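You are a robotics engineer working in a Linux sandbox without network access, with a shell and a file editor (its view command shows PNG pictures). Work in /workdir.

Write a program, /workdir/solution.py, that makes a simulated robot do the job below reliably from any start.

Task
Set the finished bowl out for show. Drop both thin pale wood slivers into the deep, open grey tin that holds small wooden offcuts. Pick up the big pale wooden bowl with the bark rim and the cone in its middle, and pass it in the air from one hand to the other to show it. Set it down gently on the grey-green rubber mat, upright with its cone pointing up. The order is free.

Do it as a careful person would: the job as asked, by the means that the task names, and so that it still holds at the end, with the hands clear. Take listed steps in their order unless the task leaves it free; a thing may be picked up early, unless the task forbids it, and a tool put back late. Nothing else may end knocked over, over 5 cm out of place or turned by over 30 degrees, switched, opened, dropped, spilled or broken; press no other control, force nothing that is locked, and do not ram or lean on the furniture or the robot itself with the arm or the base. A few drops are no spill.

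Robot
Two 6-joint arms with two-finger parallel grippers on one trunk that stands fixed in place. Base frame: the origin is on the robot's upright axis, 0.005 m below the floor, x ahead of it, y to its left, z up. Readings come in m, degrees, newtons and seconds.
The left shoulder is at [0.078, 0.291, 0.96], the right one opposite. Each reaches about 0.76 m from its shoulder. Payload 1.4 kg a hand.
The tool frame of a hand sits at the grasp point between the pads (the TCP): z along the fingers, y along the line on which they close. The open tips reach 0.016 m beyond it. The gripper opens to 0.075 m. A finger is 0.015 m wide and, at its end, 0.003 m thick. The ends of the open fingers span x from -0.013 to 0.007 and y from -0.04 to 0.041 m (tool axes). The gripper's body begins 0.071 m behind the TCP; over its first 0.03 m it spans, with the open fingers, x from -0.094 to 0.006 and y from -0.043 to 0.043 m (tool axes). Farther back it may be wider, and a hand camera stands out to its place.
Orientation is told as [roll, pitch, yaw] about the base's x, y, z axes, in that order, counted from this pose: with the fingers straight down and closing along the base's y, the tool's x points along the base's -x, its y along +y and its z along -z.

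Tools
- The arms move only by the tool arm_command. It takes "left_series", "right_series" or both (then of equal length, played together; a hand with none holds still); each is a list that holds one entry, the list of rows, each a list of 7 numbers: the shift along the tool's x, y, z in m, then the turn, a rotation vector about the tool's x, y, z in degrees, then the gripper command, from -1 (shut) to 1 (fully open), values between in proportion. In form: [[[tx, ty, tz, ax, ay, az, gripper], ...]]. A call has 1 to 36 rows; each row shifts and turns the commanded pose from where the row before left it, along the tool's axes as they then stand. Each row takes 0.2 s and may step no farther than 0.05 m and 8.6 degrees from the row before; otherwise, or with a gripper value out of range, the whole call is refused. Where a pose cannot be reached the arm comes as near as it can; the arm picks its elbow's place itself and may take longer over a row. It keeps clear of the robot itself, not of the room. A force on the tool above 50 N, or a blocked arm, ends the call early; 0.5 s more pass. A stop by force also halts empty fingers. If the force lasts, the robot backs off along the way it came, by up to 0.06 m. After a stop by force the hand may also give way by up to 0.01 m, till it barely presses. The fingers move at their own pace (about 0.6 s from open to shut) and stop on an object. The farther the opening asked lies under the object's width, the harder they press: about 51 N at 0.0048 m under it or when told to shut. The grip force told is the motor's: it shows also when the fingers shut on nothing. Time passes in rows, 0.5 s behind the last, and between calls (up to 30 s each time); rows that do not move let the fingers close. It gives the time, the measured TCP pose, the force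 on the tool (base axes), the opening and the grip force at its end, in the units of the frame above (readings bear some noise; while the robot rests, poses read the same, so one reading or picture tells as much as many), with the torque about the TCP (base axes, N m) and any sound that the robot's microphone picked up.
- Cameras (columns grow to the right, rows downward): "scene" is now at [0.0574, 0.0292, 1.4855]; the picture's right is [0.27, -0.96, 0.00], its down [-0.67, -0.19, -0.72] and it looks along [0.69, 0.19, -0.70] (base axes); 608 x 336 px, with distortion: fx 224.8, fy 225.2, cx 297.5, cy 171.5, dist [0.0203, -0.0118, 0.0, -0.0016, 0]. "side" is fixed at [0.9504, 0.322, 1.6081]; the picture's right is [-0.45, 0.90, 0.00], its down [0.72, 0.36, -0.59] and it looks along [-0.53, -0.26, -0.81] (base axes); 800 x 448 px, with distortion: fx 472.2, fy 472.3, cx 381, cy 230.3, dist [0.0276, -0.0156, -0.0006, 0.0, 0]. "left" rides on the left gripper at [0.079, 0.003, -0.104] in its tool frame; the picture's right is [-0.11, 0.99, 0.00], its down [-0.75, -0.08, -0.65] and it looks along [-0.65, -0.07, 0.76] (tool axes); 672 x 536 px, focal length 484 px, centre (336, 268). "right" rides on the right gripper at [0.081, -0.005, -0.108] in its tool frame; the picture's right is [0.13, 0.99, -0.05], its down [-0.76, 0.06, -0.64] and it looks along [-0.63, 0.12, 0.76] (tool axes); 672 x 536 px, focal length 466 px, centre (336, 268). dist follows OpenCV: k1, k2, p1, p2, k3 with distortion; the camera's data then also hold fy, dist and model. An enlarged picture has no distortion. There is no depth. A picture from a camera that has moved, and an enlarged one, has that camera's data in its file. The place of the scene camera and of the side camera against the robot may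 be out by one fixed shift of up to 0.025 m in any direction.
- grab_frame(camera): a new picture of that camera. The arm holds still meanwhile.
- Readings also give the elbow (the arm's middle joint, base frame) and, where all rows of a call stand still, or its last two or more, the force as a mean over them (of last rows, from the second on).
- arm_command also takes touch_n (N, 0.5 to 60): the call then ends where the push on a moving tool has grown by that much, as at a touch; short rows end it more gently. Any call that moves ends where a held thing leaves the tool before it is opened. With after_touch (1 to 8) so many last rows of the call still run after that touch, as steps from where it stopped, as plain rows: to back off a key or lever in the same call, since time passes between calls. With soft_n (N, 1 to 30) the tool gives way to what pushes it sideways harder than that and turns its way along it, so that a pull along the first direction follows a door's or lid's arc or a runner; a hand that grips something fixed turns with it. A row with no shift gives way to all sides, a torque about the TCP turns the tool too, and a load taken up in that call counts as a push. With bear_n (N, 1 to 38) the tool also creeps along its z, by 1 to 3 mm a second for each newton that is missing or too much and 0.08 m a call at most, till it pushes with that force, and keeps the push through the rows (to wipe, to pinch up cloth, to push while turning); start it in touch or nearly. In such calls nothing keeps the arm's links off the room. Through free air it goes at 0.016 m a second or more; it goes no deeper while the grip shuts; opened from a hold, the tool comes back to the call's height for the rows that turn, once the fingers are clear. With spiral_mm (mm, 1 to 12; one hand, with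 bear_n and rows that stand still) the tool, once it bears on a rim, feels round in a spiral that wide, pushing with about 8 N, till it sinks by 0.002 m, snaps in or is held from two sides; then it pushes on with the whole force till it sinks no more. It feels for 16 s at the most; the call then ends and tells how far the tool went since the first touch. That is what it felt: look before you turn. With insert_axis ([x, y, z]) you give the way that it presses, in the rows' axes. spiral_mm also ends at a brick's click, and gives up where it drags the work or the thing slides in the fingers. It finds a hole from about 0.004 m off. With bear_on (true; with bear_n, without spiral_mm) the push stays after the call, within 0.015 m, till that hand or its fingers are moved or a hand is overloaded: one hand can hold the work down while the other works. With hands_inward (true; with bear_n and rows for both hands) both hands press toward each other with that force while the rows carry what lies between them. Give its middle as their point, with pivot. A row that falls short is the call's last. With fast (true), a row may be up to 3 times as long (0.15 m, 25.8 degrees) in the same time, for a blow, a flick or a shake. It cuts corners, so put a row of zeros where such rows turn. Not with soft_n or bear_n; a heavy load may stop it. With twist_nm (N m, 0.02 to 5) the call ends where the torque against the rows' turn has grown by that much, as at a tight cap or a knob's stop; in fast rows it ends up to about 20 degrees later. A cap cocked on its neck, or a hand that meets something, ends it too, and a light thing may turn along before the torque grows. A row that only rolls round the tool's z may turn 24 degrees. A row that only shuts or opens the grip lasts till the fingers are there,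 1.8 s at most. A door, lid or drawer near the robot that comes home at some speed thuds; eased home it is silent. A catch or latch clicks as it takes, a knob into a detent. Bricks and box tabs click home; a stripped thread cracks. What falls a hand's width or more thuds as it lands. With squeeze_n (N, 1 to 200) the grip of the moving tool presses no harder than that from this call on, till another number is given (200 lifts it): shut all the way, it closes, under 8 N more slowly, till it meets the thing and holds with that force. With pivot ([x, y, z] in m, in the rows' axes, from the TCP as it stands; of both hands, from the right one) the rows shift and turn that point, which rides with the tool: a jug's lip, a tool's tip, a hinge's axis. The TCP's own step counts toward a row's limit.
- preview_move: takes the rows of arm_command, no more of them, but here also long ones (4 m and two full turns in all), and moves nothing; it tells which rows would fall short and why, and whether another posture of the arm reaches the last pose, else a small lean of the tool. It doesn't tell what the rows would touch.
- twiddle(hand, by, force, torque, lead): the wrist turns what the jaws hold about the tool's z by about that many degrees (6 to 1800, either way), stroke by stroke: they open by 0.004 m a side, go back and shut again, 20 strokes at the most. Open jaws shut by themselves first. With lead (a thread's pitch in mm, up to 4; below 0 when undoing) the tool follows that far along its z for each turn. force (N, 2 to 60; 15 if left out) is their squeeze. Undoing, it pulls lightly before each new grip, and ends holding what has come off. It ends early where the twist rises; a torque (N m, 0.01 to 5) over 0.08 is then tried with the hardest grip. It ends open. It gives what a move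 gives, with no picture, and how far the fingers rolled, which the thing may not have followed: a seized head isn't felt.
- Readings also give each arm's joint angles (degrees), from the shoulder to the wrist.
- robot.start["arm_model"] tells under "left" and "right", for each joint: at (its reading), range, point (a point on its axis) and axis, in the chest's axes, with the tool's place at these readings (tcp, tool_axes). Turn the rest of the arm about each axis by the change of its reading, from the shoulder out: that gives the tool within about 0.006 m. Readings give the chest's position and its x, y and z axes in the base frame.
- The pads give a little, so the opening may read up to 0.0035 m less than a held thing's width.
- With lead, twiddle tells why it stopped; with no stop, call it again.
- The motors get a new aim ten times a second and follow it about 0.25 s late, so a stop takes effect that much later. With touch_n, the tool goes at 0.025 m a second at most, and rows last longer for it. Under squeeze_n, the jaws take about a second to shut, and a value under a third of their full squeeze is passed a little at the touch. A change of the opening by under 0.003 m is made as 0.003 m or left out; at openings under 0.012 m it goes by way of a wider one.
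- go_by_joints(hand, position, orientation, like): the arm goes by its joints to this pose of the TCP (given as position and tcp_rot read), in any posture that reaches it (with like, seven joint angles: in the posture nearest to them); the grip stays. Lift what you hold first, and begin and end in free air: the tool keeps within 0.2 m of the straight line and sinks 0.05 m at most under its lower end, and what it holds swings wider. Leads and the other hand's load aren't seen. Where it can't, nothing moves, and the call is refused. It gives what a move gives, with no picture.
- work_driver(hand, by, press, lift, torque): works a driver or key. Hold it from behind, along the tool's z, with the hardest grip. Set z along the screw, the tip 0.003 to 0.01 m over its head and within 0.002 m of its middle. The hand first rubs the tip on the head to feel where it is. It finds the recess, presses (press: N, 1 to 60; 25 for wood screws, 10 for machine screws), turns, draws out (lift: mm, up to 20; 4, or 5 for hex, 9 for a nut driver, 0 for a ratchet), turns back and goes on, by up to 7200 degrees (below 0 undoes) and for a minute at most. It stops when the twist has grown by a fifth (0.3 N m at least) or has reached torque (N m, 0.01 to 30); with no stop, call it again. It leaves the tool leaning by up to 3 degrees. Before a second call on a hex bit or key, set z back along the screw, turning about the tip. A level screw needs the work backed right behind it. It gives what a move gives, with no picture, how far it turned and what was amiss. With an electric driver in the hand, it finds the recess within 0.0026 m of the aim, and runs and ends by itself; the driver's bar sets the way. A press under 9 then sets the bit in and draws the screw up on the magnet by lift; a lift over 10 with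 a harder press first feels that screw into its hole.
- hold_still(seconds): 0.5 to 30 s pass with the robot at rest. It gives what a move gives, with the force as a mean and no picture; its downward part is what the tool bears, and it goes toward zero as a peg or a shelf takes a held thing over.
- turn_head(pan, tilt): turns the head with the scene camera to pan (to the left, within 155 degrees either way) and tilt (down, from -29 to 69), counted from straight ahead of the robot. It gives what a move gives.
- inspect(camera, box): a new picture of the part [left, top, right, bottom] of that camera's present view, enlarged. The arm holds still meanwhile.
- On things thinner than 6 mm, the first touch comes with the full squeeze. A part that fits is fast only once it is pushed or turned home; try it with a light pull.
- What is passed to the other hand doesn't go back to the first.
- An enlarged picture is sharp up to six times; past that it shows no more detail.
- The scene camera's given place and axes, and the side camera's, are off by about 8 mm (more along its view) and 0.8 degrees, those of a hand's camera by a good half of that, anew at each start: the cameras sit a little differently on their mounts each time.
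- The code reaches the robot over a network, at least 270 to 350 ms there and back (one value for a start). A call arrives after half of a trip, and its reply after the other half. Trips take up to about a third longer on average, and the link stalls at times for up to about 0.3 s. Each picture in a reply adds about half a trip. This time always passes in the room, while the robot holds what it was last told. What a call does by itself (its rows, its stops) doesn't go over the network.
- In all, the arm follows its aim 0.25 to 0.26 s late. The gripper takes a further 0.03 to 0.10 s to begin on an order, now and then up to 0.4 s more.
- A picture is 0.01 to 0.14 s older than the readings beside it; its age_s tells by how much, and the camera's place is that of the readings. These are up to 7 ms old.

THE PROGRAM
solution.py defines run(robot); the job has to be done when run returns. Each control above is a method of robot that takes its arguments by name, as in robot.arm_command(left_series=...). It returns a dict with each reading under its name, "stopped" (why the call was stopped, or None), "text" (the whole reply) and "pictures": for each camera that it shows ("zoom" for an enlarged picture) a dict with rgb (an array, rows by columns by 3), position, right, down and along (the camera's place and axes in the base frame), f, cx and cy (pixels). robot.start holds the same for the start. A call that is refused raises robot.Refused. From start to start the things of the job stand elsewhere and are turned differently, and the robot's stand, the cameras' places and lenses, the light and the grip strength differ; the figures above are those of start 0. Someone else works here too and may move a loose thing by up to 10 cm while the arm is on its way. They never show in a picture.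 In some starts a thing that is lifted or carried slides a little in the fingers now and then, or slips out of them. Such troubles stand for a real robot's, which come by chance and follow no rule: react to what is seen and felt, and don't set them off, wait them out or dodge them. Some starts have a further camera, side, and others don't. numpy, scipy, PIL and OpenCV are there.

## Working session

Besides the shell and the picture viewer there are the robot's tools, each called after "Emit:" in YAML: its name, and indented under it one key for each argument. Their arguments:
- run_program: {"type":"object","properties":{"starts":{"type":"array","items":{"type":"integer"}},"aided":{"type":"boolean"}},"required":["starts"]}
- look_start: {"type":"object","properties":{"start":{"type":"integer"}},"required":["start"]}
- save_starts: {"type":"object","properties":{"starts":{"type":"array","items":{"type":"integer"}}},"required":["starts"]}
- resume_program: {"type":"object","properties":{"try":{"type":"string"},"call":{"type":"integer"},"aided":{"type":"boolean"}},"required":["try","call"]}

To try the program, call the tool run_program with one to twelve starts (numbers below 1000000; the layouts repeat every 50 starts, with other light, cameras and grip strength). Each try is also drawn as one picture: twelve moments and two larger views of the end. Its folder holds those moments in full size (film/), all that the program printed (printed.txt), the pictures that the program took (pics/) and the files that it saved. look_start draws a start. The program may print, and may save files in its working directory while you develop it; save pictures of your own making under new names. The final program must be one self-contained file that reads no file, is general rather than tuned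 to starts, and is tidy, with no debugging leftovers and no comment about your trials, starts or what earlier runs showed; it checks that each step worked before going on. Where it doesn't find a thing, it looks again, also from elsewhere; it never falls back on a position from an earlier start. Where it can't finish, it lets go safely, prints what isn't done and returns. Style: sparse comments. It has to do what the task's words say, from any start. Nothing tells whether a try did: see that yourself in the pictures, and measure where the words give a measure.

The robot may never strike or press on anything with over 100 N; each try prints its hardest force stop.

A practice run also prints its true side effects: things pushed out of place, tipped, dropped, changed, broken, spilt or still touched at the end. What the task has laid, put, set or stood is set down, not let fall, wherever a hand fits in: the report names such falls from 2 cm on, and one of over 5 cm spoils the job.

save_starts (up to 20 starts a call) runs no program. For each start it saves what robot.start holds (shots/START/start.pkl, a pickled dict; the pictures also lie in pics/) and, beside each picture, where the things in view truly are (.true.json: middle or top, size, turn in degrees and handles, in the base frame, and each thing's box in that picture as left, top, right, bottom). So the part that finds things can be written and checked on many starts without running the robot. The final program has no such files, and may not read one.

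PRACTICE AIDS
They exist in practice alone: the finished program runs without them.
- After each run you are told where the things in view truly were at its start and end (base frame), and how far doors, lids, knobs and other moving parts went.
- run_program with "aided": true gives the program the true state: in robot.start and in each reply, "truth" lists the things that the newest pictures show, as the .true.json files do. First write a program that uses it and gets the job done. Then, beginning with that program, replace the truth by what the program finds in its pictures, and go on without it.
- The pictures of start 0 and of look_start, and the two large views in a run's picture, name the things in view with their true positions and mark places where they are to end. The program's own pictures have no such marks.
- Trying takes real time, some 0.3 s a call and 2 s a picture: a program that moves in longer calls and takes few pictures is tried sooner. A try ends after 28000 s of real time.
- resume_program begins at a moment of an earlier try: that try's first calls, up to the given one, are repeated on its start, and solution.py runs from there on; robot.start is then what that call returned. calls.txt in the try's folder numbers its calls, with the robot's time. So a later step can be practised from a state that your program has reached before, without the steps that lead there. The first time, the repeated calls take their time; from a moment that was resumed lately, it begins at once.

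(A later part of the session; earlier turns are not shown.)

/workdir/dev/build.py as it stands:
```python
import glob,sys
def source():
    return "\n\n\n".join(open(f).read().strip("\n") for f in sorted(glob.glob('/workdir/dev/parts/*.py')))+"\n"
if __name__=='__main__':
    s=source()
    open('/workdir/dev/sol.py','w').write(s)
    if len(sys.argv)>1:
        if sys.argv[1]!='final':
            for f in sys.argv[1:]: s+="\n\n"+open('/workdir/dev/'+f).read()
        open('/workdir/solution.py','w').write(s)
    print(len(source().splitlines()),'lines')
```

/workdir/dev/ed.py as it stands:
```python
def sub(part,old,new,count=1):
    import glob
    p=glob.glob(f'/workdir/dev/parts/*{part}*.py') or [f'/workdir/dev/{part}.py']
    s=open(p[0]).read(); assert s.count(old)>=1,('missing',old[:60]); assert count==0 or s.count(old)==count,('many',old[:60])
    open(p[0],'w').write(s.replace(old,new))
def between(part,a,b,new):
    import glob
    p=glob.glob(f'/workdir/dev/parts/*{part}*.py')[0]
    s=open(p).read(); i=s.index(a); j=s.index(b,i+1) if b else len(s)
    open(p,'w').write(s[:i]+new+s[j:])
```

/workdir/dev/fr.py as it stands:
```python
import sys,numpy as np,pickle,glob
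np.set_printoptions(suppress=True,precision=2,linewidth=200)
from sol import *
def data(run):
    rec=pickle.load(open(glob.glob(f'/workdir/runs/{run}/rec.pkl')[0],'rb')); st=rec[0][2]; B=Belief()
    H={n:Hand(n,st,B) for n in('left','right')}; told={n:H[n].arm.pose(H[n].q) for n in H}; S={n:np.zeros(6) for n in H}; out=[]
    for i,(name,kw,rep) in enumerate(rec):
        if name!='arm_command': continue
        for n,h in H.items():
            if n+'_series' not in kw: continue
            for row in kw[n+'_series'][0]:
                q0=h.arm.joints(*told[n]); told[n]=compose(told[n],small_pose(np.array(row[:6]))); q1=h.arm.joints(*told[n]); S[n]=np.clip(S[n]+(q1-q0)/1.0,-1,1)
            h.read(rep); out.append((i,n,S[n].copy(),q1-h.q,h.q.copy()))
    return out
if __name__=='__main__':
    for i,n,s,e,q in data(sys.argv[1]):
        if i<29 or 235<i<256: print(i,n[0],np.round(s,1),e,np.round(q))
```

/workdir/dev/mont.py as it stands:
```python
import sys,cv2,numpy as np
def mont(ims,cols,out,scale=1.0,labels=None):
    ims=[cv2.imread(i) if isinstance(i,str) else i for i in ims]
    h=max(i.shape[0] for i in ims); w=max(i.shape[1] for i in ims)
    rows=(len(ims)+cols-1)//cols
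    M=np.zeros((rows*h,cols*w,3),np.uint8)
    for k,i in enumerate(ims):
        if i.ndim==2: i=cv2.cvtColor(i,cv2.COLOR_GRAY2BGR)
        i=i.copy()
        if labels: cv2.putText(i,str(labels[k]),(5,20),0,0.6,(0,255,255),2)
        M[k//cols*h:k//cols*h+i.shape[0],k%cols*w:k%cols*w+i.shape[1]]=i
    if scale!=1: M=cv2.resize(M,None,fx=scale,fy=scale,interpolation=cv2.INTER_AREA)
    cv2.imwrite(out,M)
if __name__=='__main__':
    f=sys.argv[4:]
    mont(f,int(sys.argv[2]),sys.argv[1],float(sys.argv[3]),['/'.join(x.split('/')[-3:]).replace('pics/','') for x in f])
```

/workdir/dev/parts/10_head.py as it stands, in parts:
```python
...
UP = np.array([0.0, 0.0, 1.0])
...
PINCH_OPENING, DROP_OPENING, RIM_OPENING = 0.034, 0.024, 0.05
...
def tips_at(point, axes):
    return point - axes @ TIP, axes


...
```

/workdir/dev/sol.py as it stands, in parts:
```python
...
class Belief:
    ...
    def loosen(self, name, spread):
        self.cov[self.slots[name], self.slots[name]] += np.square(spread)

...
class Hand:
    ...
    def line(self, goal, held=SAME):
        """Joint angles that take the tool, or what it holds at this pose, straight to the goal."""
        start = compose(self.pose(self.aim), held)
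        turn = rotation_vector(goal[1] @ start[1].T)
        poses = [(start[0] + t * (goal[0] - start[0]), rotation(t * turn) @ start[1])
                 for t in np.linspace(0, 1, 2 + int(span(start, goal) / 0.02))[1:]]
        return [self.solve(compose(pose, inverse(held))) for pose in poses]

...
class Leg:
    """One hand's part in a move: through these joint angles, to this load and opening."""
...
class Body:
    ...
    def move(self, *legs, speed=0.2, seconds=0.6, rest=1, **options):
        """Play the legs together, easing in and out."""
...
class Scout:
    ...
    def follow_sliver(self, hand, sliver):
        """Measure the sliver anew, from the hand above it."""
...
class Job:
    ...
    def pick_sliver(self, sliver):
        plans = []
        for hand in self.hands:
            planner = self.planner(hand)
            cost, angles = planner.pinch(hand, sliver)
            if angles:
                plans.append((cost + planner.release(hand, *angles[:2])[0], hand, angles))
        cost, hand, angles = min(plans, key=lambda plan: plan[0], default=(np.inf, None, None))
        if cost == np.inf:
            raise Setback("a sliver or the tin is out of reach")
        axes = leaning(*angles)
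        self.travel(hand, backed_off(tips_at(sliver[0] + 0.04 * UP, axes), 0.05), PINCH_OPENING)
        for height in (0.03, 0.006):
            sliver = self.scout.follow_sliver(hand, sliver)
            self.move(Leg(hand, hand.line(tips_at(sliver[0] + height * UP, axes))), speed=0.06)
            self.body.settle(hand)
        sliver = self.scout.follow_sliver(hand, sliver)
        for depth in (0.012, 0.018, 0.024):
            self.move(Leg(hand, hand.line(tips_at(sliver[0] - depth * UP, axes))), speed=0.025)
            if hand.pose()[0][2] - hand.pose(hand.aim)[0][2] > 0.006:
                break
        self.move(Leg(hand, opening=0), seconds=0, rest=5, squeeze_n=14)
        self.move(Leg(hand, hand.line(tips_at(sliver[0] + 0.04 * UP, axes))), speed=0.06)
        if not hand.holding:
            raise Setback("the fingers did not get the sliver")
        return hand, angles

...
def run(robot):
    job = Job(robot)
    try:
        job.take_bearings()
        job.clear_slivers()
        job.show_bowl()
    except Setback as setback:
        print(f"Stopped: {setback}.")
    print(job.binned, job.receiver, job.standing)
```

View /workdir/runs/010_start0/film.png

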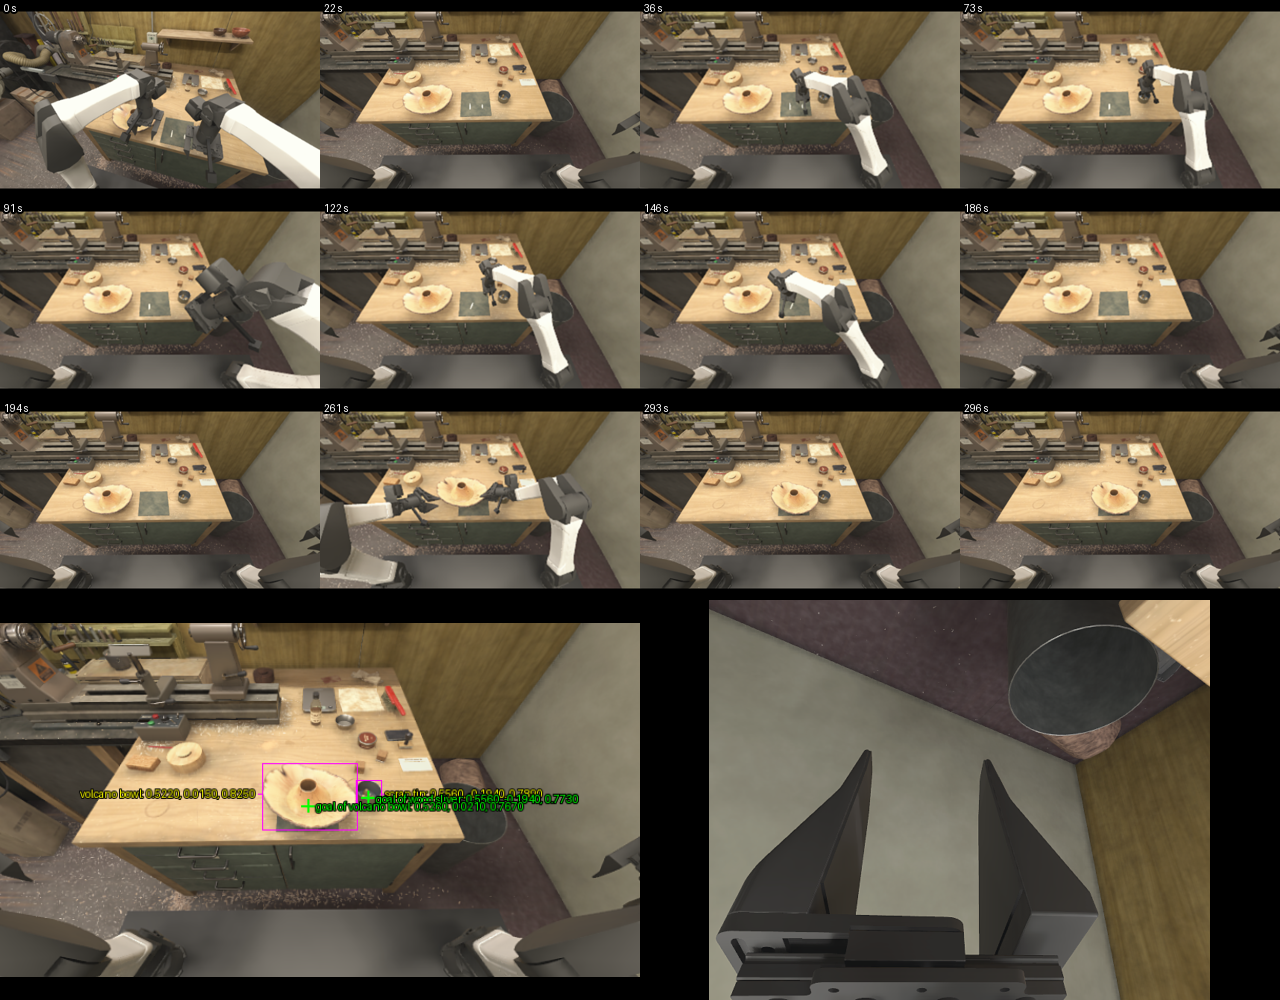

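```bash
cd /workdir/runs/010_start0; awk '$1>=51 && $1<=100' out.txt | cut -c1-200 | sed 's/  */ /g' | grep -v -E "pinch|release ->|survey|fit tin scene|fit bowl"; cd /workdir/dev; sed -i 's/if i<29 or 235<i<256/if i<43/' fr.py; python fr.py 010_start0
```

```text
 51 81 slivers scene [('[490 47 776]', -179, 51, '[-3 -3 7]')]
 51 81 pick_sliver (([0.490 0.047 0.776],-179,0.0507))
 51 81 travel (right,([0.464 0.047 0.877],R(z1,x-179)),0.034)
 52 91 mv r [213 -159 1070] e [-1 0 -2] [0.2 0.0 -0.2] q [43 -20 101 78 90 0] w33.7/0 F [2 1 0] 
 53 95 mv r [462 44 880] e [-2 -2 3] [0.0 0.2 0.4] q [43 52 53 55 105 37] w33.7/0 F [-4 -5 -1] 
 54 95 fit mat right 1.00 err [-3 -4 4]
 54 95 slivers right [('[488 46 775]', -179, 51, '[-5 -4 6]')]
 55 99 mv r [484 45 825] e [-1 -1 4] [-0.0 -0.0 -0.2] q [41 60 51 48 105 37] w33.7/0 F [-5 -4 1] 
 56 100 mv r [485 47 823] e [0 0 2] [0.2 -0.2 -0.2] q [41 60 52 47 105 37] w33.7/0 F [-5 -5 -0] 
 57 100 fit mat right 1.00 err [-3 -4 4]
 57 100 slivers right [('[488 46 775]', -179, 51, '[-5 -4 6]')]
 58 103 mv r [487 49 802] e [3 3 5] [0.7 -0.6 -0.1] q [41 62 53 44 105 37] w33.7/0 F [-1 -0 2] 
 59 105 mv r [482 45 792] e [-2 -1 -5] [-0.2 0.2 0.2] q [41 62 55 43 105 36] w33.7/0 F [-5 -3 0] 
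 60 107 mv r [484 47 797] e [0 0 1] [-0.1 0.1 0.2] q [41 62 53 44 105 36] w33.7/0 F [-10 -8 0] 
 61 107 fit mat right 1.00 err [-3 -4 4]
 61 107 slivers right [('[487 47 775]', -179, 52, '[-6 -3 6]')]
 62 110 mv r [484 48 788] e [1 1 9] [0.1 -0.0 0.2] q [41 63 54 43 105 36] w33.7/0 F [-2 -0 4] 
 63 114 mv r [486 48 788] e [2 1 9] [-0.1 -0.6 0.2] q [41 63 54 42 105 36] w7.9/9 F [-2 -2 2] 
 64 117 mv r [481 43 818] e [-2 -4 -13] [-1.2 0.8 0.2] q [41 61 50 50 105 36] w7.9/9 F [3 3 -1] 
 64 117 bin_sliver (right,0.775,25)
 64 117 travel (right,([0.551 -0.199 0.878],R(z12,x-168)),0)
 65 119 NOTE arm_command {'stopped': 'stopped in row 6 (right hand): the held thing left the tool; the commanded pose is now the measured one', 'stopped in row 6 (right hand)': 'the held thing
 66 120 recover (a move was cut short: stopped in row 6 (right hand): the held thing left the tool; the commanded pose is now the measured one)
 67 122 mv r [533 -78 843] e [0 -0 -0] [0.0 0.0 -0.0] q [26 52 61 45 97 18] w23.0/0 F [1 0 -0] 
 67 122 withdraw (right)
 68 125 mv r [507 -80 900] e [1 -0 -8] [-0.1 0.6 0.3] q [27 44 62 53 97 18] w23.0/0 F [1 -0 -2] 
 68 125 park (right)
 69 132 mv r [144 -486 1071] e [-0 1 -1] [-0.2 -0.0 0.3] q [-65 -20 101 78 90 -0] w23.0/0 F [1 1 0] 
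 73 132 fit mat scene 0.86 err [-4 -8 4]
 78 132 slivers scene [('[491 27 775]', 161, 51, '[-5 -6 6]')]
 78 132 pick_sliver (([0.491 0.027 0.775],161,0.0507))
 78 132 travel (right,([0.462 0.037 0.874],R(z-19,x161)),0.034)
 79 142 mv r [208 -158 1071] e [-1 1 -1] [-0.1 0.1 -0.2] q [45 -20 100 78 90 1] w34.0/0 F [1 -0 -0] 
 80 146 mv r [460 38 877] e [-2 1 4] [0.2 0.2 0.6] q [44 53 53 58 115 57] w34.0/0 F [-5 -5 -1] 
 81 146 fit mat right 1.00 err [-3 -7 3]
 81 146 slivers right [('[492 28 774]', 161, 51, '[-4 -5 5]')]
 82 149 mv r [487 29 824] e [-0 -0 4] [-0.1 -0.2 0.0] q [42 58 55 49 115 56] w34.0/0 F [-4 -2 1] 
 83 151 mv r [488 30 823] e [1 1 4] [0.1 -0.3 -0.0] q [42 58 55 49 115 56] w34.0/0 F [-0 -0 1] 
 84 152 mv r [487 29 818] e [-0 0 -2] [-0.1 -0.0 0.1] q [42 59 55 49 115 56] w34.0/0 F [-5 -4 -1] 
 85 152 fit mat right 1.00 err [-2 -7 3]
 85 152 slivers right [('[493 28 774]', 162, 51, '[-3 -5 5]')]
 86 155 mv r [489 30 796] e [1 0 2] [-0.0 -0.2 0.2] q [42 61 56 46 115 56] w34.0/0 F [-1 -1 2] 
 87 155 fit mat right 0.98 err [-1 -6 2]
 87 155 slivers right [('[492 29 773]', 162, 52, '[-4 -4 4]')]
 88 158 mv r [490 32 786] e [3 1 10] [0.1 -0.8 0.3] q [42 62 57 44 115 56] w34.1/1 F [2 4 5] 
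 89 162 mv r [490 29 786] e [3 -2 9] [-0.4 -0.7 0.1] q [42 62 57 44 115 56] w7.8/22 F [-4 -4 4] 
 90 165 mv r [485 27 812] e [-2 -4 -17] [-1.2 1.1 -0.1] q [42 61 52 52 115 56] w7.8/23 F [0 0 -2] 
 90 165 bin_sliver (right,341,30)
 90 165 travel (right,([0.552 -0.201 0.876],R(z11,x-169)),0)
 91 168 mv r [550 -203 870] e [-2 -3 -5] [-0.2 0.9 -0.5] q [11 36 84 30 90 -1] w7.8/22 F [7 1 0] 
 91 168 reach_into_tin (right,R(z11,x-169))
 92 168 fit tin right 0.78 err [1 -4]
 93 171 mv r [555 -201 859] e [3 -3 7] [-0.4 -0.4 -0.4] q [12 37 86 26 90 -1] w7.8/23 F [-1 -1 1] 
 94 173 mv r [552 -199 851] e [-0 -0 -2] [0.0 -0.4 0.1] q [12 37 87 24 89 -1] w7.8/23 F [1 0 2] 
 95 173 fit tin right 0.86 err [2 -2]
 96 176 mv r [553 -198 821] e [1 -0 2] [0.0 -0.2 0.2] q [12 40 90 19 89 -0] w7.8/22 F [-0 0 2] 
 97 178 mv r [552 -197 819] e [0 0 -0] [0.0 -0.3 0.2] q [12 40 90 18 89 -0] w23.8/0 F [0 -0 2] 
 98 181 mv r [549 -198 864] e [-4 -0 -16] [-0.2 1.3 0.3] q [12 37 85 29 89 -0] w23.8/0 F [-0 1 -2] 
 98 181 park (right)
 99 186 mv r [146 -493 1073] e [1 -0 1] [-0.0 0.1 0.1] q [-65 -20 100 78 90 0] w23.8/0 F [1 0 1] Traceback (most recent call last):
  File "/workdir/dev/fr.py", line 16, in <module>
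    for i,n,s,e,q in data(sys.argv[1]):
                     ~~~~^^^^^^^^^^^^^
  File "/workdir/dev/fr.py", line 5, in data
    rec=pickle.load(open(glob.glob(f'/workdir/runs/{run}/rec.pkl')[0],'rb')); st=rec[0][2]; B=Belief()
                         ~~~~~~~~~~~~~~~~~~~~~~~~~~~~~~~~~~~~~~~~~^^^
IndexError: list index out of range
```

```bash
cd /workdir/runs/010_start0; ls | grep -v "^o[0-9]"; ls o*.jpg | wc -l; tail -3 out.txt; grep -n "rec.pkl" solution.py | cut -c1-120
```

```text
calls.txt
film
film.png
out.txt
pics
printed.txt
solution.py
67
158   292     fit bowl scene 0.95 [523 8 2][-0.4 0.0 -29.8] true [522 15 2] tilt 0 yaw -113.0
159   292     fit mat scene 1.00 err [-6 -9 3]
161   292     fit tin scene 0.92 err [-1 -8]
1529:        if not hasattr(robot, 'replay'): pickle.dump([(n, k, r if isinstance(r, str) else {**r, 'pictures': {c: {**
```

```bash
cd /workdir/dev; python - <<'E'
from ed import *
sub('dbg',"if not hasattr(robot, 'replay')","if type(robot).__name__ != 'Replay'")
sub('job',"""        self.move(Leg(hand, opening=0), seconds=0, rest=5, squeeze_n=14)
""","""        self.bench.belief.loosen("mat", [0.005, 0.005, 0, 2, 0, 0])
        self.move(Leg(hand, opening=0), seconds=0, rest=5, squeeze_n=28)
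""")
sub('job',"""        for height in (0.03, 0.006):
            sliver = self.scout.follow_sliver(hand, sliver)
            self.move(Leg(hand, hand.line(tips_at(sliver[0] + height * UP, axes))), speed=0.06)
""","""        for height, opening in ((0.03, PINCH_OPENING), (0.006, DROP_OPENING)):
            sliver = self.scout.follow_sliver(hand, sliver)
            self.move(Leg(hand, hand.line(tips_at(sliver[0] + height * UP, axes)), opening=opening), speed=0.06)
""")
sub('job',"print(job.binned, job.receiver, job.standing)","print(job.binned, bool(job.receiver), job.standing)")
E
python build.py dbg.py
```

```text
1443 lines
```

Emit:
run_program:
  starts: [1,2,3,4]
  aided: true

```text
start 1: the program ran to its end; ended at 288 s after 162 calls; force stops 0; side effects: none; picture: runs/011_start1/film.png
truly, at the start (base frame, m): wood sliver middle [0.418, 0.091, 0.748], turned 5.0 degrees; scrap tin middle [0.376, -0.121, 0.768], turned 72.0 degrees; wood sliver middle [0.422, 0.007, 0.748], turned 5.0 degrees; volcano bowl middle [0.448, 0.326, 0.798], turned -177.0 degrees; rubber mat top [0.447, 0.055, 0.746], turned 3.0 degrees; parted off stub middle [0.357, -0.125, 0.757], turned 72.0 degrees; parted off stub middle [0.382, -0.102, 0.755], turned 72.0 degrees; parted off stub middle [0.389, -0.136, 0.757], turned 72.0 degrees; rubber mat middle [0.447, 0.055, 0.743], turned 5.0 degrees; oil applicator middle [0.621, -0.176, 0.76], turned -32.0 degrees
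truly, at the end (base frame, m): wood sliver middle [0.379, -0.116, 0.75], turned -24.0 degrees; scrap tin middle [0.376, -0.121, 0.768], turned 72.0 degrees; wood sliver middle [0.391, -0.118, 0.746], turned 4.0 degrees; volcano bowl middle [0.448, 0.052, 0.802], turned 168.0 degrees; rubber mat top [0.448, 0.055, 0.746], turned 3.0 degrees
truly, parts that move: bench cupboard door turns from 0 (shut) to 100 (open) degrees: 0 at the start, 0 to 0 on the way, 0 at the end; top drawer slides from 0 (shut) to 336 (open) mm: 0 at the start, 0 to 0 on the way, 0 at the end; second drawer slides from 0 (shut) to 336 (open) mm: 0 at the start, 0 to 0 on the way, 0 at the end
Starting this step over: the sliver no longer lies where it lay.
2 True True

start 2: the program ran to its end; ended at 241 s after 133 calls; force stops 0; side effects: none; picture: runs/011_start2/film.png
truly, at the start (base frame, m): wood sliver middle [0.477, -0.159, 0.879], turned -10.0 degrees; scrap tin middle [0.47, -0.48, 0.904], turned 36.0 degrees; wood sliver middle [0.457, -0.254, 0.879], turned -10.0 degrees; volcano bowl middle [0.518, 0.115, 0.937], turned 177.0 degrees; rubber mat top [0.5, -0.208, 0.877], turned -12.0 degrees; rubber mat middle [0.5, -0.208, 0.874], turned -10.0 degrees; parted off stub middle [0.448, -0.47, 0.89], turned 36.0 degrees; parted off stub middle [0.489, -0.466, 0.888], turned 36.0 degrees; parted off stub middle [0.473, -0.503, 0.892], turned 36.0 degrees; oil applicator middle [0.65, -0.359, 0.893], turned -17.0 degrees; top drawer middle [0.645, 0.398, 0.732], slid to 0.0 (shut 0.0, open 0.389); bench cupboard door middle [0.389, -0.202, 0.484], turned to 0.0 degrees (shut 0.0, open 100.0)
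truly, at the end (base frame, m): wood sliver middle [0.482, -0.485, 0.885], turned -50.0 degrees; scrap tin middle [0.47, -0.48, 0.904], turned 36.0 degrees; wood sliver middle [0.47, -0.472, 0.881], turned -46.0 degrees; volcano bowl middle [0.505, -0.203, 0.942], turned 147.0 degrees; rubber mat top [0.503, -0.201, 0.877], turned -12.0 degrees; parted off stub middle [0.448, -0.47, 0.89], turned 36.0 degrees; parted off stub middle [0.473, -0.503, 0.892], turned 36.0 degrees; parted off stub middle [0.49, -0.466, 0.888], turned 36.0 degrees
truly, parts that move: top drawer slides from 0 (shut) to 389 (open) mm: 0 at the start, 0 to 0 on the way, 0 at the end; bench cupboard door turns from 0 (shut) to 100 (open) degrees: 0 at the start, 0 to 0 on the way, 0 at the end; second drawer slides from 0 (shut) to 389 (open) mm: 0 at the start, 0 to 0 on the way, 0 at the end
2 True True

start 3: the program ran to its end; ended at 249 s after 131 calls; force stops 0; side effects: none; picture: runs/011_start3/film.png
truly, at the start (base frame, m): wood sliver middle [0.443, 0.113, 0.829], turned 4.0 degrees; scrap tin middle [0.432, -0.194, 0.851], turned 151.0 degrees; wood sliver middle [0.447, 0.02, 0.829], turned 4.0 degrees; volcano bowl middle [0.452, 0.356, 0.884], turned 8.0 degrees; rubber mat top [0.476, 0.073, 0.827], turned 2.0 degrees; parted off stub middle [0.433, -0.216, 0.839], turned 151.0 degrees; parted off stub middle [0.413, -0.184, 0.837], turned 151.0 degrees; parted off stub middle [0.45, -0.183, 0.841], turned 151.0 degrees; glue bottle middle [0.615, -0.238, 0.919], turned 43.0 degrees; felt wax applicator middle [0.668, -0.325, 0.843], turned 43.0 degrees
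truly, at the end (base frame, m): wood sliver middle [0.429, -0.201, 0.833], turned -2.0 degrees; scrap tin middle [0.432, -0.194, 0.851], turned 151.0 degrees; wood sliver middle [0.441, -0.199, 0.828], turned -48.0 degrees; volcano bowl middle [0.476, 0.074, 0.89], turned -37.0 degrees; rubber mat top [0.476, 0.074, 0.827], turned 2.0 degrees; parted off stub middle [0.432, -0.216, 0.839], turned 151.0 degrees
truly, parts that move: bench cupboard door turns from 0 (shut) to 100 (open) degrees: 0 at the start, 0 to 0 on the way, 0 at the end; top drawer slides from 0 (shut) to 372 (open) mm: 0 at the start, 0 to 0 on the way, 0 at the end; second drawer slides from 0 (shut) to 372 (open) mm: 0 at the start, 0 to 0 on the way, 0 at the end
2 True True

start 4: the program ran to its end; ended at 351 s after 191 calls; force stops 0; side effects: none; picture: runs/011_start4/film.png
truly, at the start (base frame, m): wood sliver middle [0.544, -0.038, 0.791], turned -1.0 degrees; scrap tin middle [0.481, -0.304, 0.813], turned -60.0 degrees; wood sliver middle [0.54, -0.125, 0.791], turned -1.0 degrees; volcano bowl middle [0.551, 0.225, 0.843], turned 87.0 degrees; rubber mat top [0.571, -0.078, 0.789], turned -3.0 degrees; parted off stub middle [0.46, -0.304, 0.802], turned -60.0 degrees; lid middle [0.527, 0.552, 1.011], turned 22.0 degrees; parted off stub middle [0.491, -0.285, 0.8], turned -60.0 degrees; parted off stub middle [0.492, -0.322, 0.799], turned -60.0 degrees; deionised water bottle middle [0.527, 0.552, 0.901], turned 22.0 degrees; rubber mat middle [0.571, -0.078, 0.787], turned -1.0 degrees; polish cap middle [0.643, 0.501, 0.885], turned -41.0 degrees; polish can middle [0.643, 0.501, 0.831], turned -41.0 degrees
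truly, at the end (base frame, m): wood sliver middle [0.493, -0.304, 0.802], turned 2.0 degrees; scrap tin middle [0.481, -0.304, 0.813], turned -60.0 degrees; wood sliver middle [0.472, -0.294, 0.793], turned -27.0 degrees; volcano bowl middle [0.562, -0.077, 0.848], turned -4.0 degrees; rubber mat top [0.573, -0.074, 0.789], turned -3.0 degrees; lid middle [0.527, 0.552, 1.011], turned 22.0 degrees; deionised water bottle middle [0.527, 0.552, 0.901], turned 22.0 degrees; parted off stub middle [0.46, -0.304, 0.802], turned -60.0 degrees
truly, parts that move: bench cupboard door turns from 0 (shut) to 100 (open) degrees: 0 at the start, 0 to 0 on the way, 0 at the end; top drawer slides from 0 (shut) to 349 (open) mm: 0 at the start, 0 to 0 on the way, 0 at the end
Starting this step over: the sliver no longer lies where it lay.
Starting this step over: the sliver no longer lies where it lay.
Starting this step over: the sliver no longer lies where it lay.
2 True True
```

```bash
cd /workdir/dev; for s in 1 4; do grep -B2 -E "recover" ../runs/011_start$s/out.txt | sed 's/  */ /g' | cut -c1-150; done; grep -H FAILED ../runs/011*/out.txt | sed 's/  */ /g'; cat > fr2.py <<'E'
from fr import *
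for run in sys.argv[1:]:
    D=data(run)
    for n in('left','right'):
        rec=[d for d in D if d[1]==n and np.abs(d[3]).max()<1.3]
        S=np.array([d[2] for d in rec]);E=np.array([d[3] for d in rec]); out=[]
        for j in range(6):
            A=np.c_[S[:,j],np.ones(len(S))]; c=np.linalg.lstsq(A,E[:,j],rcond=None)[0]; out.append([*c,np.std(E[:,j]-A@c)])
        out=np.array(out); print(run,n[0],len(rec),'d',out[:,0],'bias',out[:,1],'res',out[:,2])
E
python fr2.py 011_start{1,2,3,4}; python fr.py 011_start2 | head -24
```

```text
 52 90 fit mat right 1.00 err [-4 1 -2]
 52 90 slivers right []
 52 90 recover (the sliver no longer lies where it lay)
 91 155 fit mat right 1.00 err [-1 -2 5]
 91 155 slivers right [('[770 -256 793]', -179, 70, '[277 48 -9]')]
 91 155 recover (the sliver no longer lies where it lay)
--
111 189 fit mat right 1.00 err [-2 -2 6]
111 189 slivers right []
111 189 recover (the sliver no longer lies where it lay)
--
131 222 fit mat right 1.00 err [-3 -2 5]
131 222 slivers right [('[786 -253 793]', -180, 35, '[293 51 -9]')]
131 222 recover (the sliver no longer lies where it lay)
../runs/011_start1/out.txt:147 272 fit mat scene FAILED err [2 -0 -2]
../runs/011_start1/out.txt:149 272 fit mat scene FAILED err [-26 -599 -2]
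../runs/011_start1/out.txt:154 280 fit mat scene FAILED err [-13 -635 -2]
../runs/011_start1/out.txt:155 280 fit mat scene FAILED err [401 -503 -2]
../runs/011_start1/out.txt:158 284 fit mat scene FAILED err [-23 -590 -2]
../runs/011_start2/out.txt:104 176 fit fingers FAILED right
../runs/011_start3/out.txt:103 183 fit fingers FAILED right
../runs/011_start4/out.txt:163 287 fit fingers FAILED right
011_start1 l 29 d [0.12 0.43 0.23 0.1  0.25 0.21] bias [-0.14  0.23 -0.05 -0.34 -0.14  0.01] res [0.23 0.4  0.34 0.39 0.26 0.25]
011_start1 r 30 d [0.09 0.4  0.35 0.23 0.11 0.25] bias [-0.04  0.03 -0.02 -0.17 -0.28  0.13] res [0.19 0.33 0.42 0.3  0.36 0.25]
011_start2 l 12 d [ 0.24 -0.07  0.28  0.21  0.48  0.3 ] bias [-0.07 -0.2   0.33 -0.22 -0.23  0.01] res [0.36 0.44 0.43 0.14 0.35 0.31]
011_start2 r 35 d [0.24 0.24 0.29 0.41 0.18 0.17] bias [-0.01 -0.34  0.36 -0.05 -0.08  0.03] res [0.25 0.45 0.49 0.28 0.27 0.27]
011_start3 l 12 d [ 0.28  0.27  0.01 -0.07  0.37  0.1 ] bias [-0.17 -0.03  0.16 -0.07 -0.11  0.06] res [0.28 0.5  0.35 0.26 0.33 0.42]
011_start3 r 41 d [0.14 0.45 0.18 0.18 0.15 0.17] bias [-0.03  0.03  0.07 -0.03 -0.02  0.01] res [0.22 0.31 0.36 0.39 0.24 0.25]
011_start4 l 12 d [0.14 0.16 0.24 0.4  0.08 0.23] bias [ 0.1   0.1  -0.06 -0.41  0.03  0.38] res [0.25 0.27 0.34 0.2  0.45 0.22]
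011_start4 r 50 d [0.11 0.56 0.19 0.15 0.09 0.15] bias [ 0.02  0.28 -0.28 -0.18  0.05  0.06] res [0.28 0.35 0.55 0.32 0.21 0.33]
1 l [-1.  -1.   1.  -0.9  0.4  0.2] [ 0.55  0.24 -0.32 -0.23  0.3   0.51] [-66. -20. 100.  78.  90.  -1.]
1 r [-1.  -1.   1.  -0.7  0.3  0.3] [-0.24  0.52 -0.37  0.05 -0.01 -0.04] [-65. -21. 100.  78.  90.   0.]
5 l [ 1.  -0.4  1.  -1.   0.4  0.2] [ 0.41  0.12  0.96 -0.73  0.29  0.33] [ 47. -19. 108.  61.  90.  -0.]
5 r [ 1.   1.  -1.  -1.   0.3  0.3] [ 0.1   0.16  0.1  -0.82 -0.19  0.05] [ 7. -6. 96. 75. 90. -0.]
8 l [-1.  -1.  -1.   1.   0.4  0.2] [-0.33 -0.25  0.05 -0.2  -0.19 -0.49] [-65. -20. 100.  78.  90.   0.]
8 r [-1.  -1.   1.   1.   0.3  0.3] [-0.93 -0.21  0.02  0.19 -0.34 -0.59] [-64. -20. 100.  78.  90.   1.]
18 r [ 1.  -1.   1.   1.   0.3  0.3] [ 0.39  0.12 -0.03  0.01  0.25  0.12] [  7. -20. 100.  78.  90.  -0.]
19 r [ 1.  1. -1. -1.  1.  1.] [ 0.15  0.54 -0.24 -0.41  0.38  0.47] [ 8. 16. 86. 59. 95. 18.]
21 r [ 0.3  1.   1.  -1.   1.   0.8] [-0.26 -0.02  1.14 -0.82  0.19 -0.04] [ 7. 20. 92. 48. 96. 18.]
22 r [ 0.   1.   1.  -1.   1.   0.8] [-0.   -0.01  0.74 -0.28  0.32  0.  ] [ 7. 20. 94. 47. 96. 18.]
24 r [-0.   1.   1.  -1.   0.9  0.5] [-0.13  0.01  1.18 -0.79  0.07 -0.26] [ 7. 21. 97. 42. 96. 18.]
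26 r [-0.   1.   1.  -1.   0.9  0.5] [-0.09  0.9   1.98 -2.04  0.05 -0.32] [ 7. 21. 99. 40. 96. 18.]
27 r [-0.   1.   1.  -1.   0.9  0.5] [-0.05  1.13  1.59 -1.31 -0.12 -0.22] [  7.  21. 100.  39.  96.  18.]
28 r [ 0.  -1.  -1.   1.   0.8  0.5] [ 0.23 -1.33  0.26 -0.08 -0.07 -0.18] [ 7. 21. 92. 49. 96. 18.]
29 r [-1.  1. -1.  1. -1. -1.] [-0.54 -0.71  1.64 -0.41 -0.37 -0.74] [-24.  34.  57.  69.  90.   2.]
31 r [-0.9 -0.5  1.  -1.  -1.  -0.8] [-0.3  -1.48  1.33 -0.69 -0.45 -0.28] [-24.  33.  64.  64.  90.   2.]
32 r [-1. -1.  1. -1. -1. -1.] [-0.09 -1.08  0.54 -0.17 -0.08 -0.26] [-24.  31.  66.  63.  89.   1.]
34 r [-0.8 -1.   1.  -1.  -0.7 -0.9] [-0.01 -1.03  1.17 -0.78  0.08 -0.19] [-24.  30.  76.  53.  89.   1.]
35 r [-0.8 -1.   1.  -1.  -0.7 -0.9] [ 0.1  -1.04  1.17 -0.78  0.19 -0.19] [-24.  30.  76.  53.  89.   1.]
36 r [-0.7  0.7 -1.   1.  -0.6 -0.9] [-0.05  0.01  0.39  0.07  0.17 -0.13] [-24.  31.  60.  68.  89.   1.]
37 r [-1.  -0.7  0.7  1.  -0.  -0.9] [-0.23  0.16 -0.75  0.59 -0.02 -0.3 ] [-65. -20. 101.  77.  90.   0.]
```

```bash
cd /workdir/runs; grep -E "slivers" 011_start4/out.txt | sed 's/  */ /g' | tail -12 | cut -c1-120;  grep -E "slivers" 011_start1/out.txt | sed 's/  */ /g' | sed -n 5,8p;  python ../dev/mont.py /tmp/m.png 2 1 $(ls 011_start4/o*slivers.jpg | sed -n '9p;10p') $(ls 011_start1/o*slivers.jpg | sed -n '7p') 011_start1/o147*FAIL*
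```

```text
 52 87 slivers right [('[544 -34 796]', 178, 57, '[-1 1 5]')]
 57 96 slivers right [('[544 -35 796]', 177, 57, '[-1 0 5]')]
 62 104 slivers right [('[560 -35 797]', -180, 30, '[15 -0 6]'), ('[530 -34 797]', 177, 26, '[-15 1 6]')]
 83 133 slivers scene [('[721 -187 792]', 83, 33, '[228 117 -10]')]
 86 146 slivers right [('[721 -181 793]', 74, 36, '[228 123 -9]')]
 91 155 slivers right [('[770 -256 793]', -179, 70, '[277 48 -9]')]
103 167 slivers scene [('[715 -186 793]', 80, 40, '[222 118 -9]')]
106 180 slivers right [('[716 -183 793]', 74, 36, '[223 121 -9]')]
111 189 slivers right []
123 201 slivers scene [('[718 -181 793]', 83, 33, '[225 123 -9]')]
126 214 slivers right [('[718 -178 793]', 72, 36, '[225 126 -9]')]
131 222 slivers right [('[786 -253 793]', -180, 35, '[293 51 -9]')]
 25 42 slivers right [('[416 8 746]', -177, 34, '[-6 1 -2]')]
 45 70 slivers scene [('[414 93 748]', -177, 52, '[-4 2 -0]')]
 48 84 slivers right [('[413 92 748]', -176, 53, '[-5 1 -0]')]
 52 90 slivers right []
```

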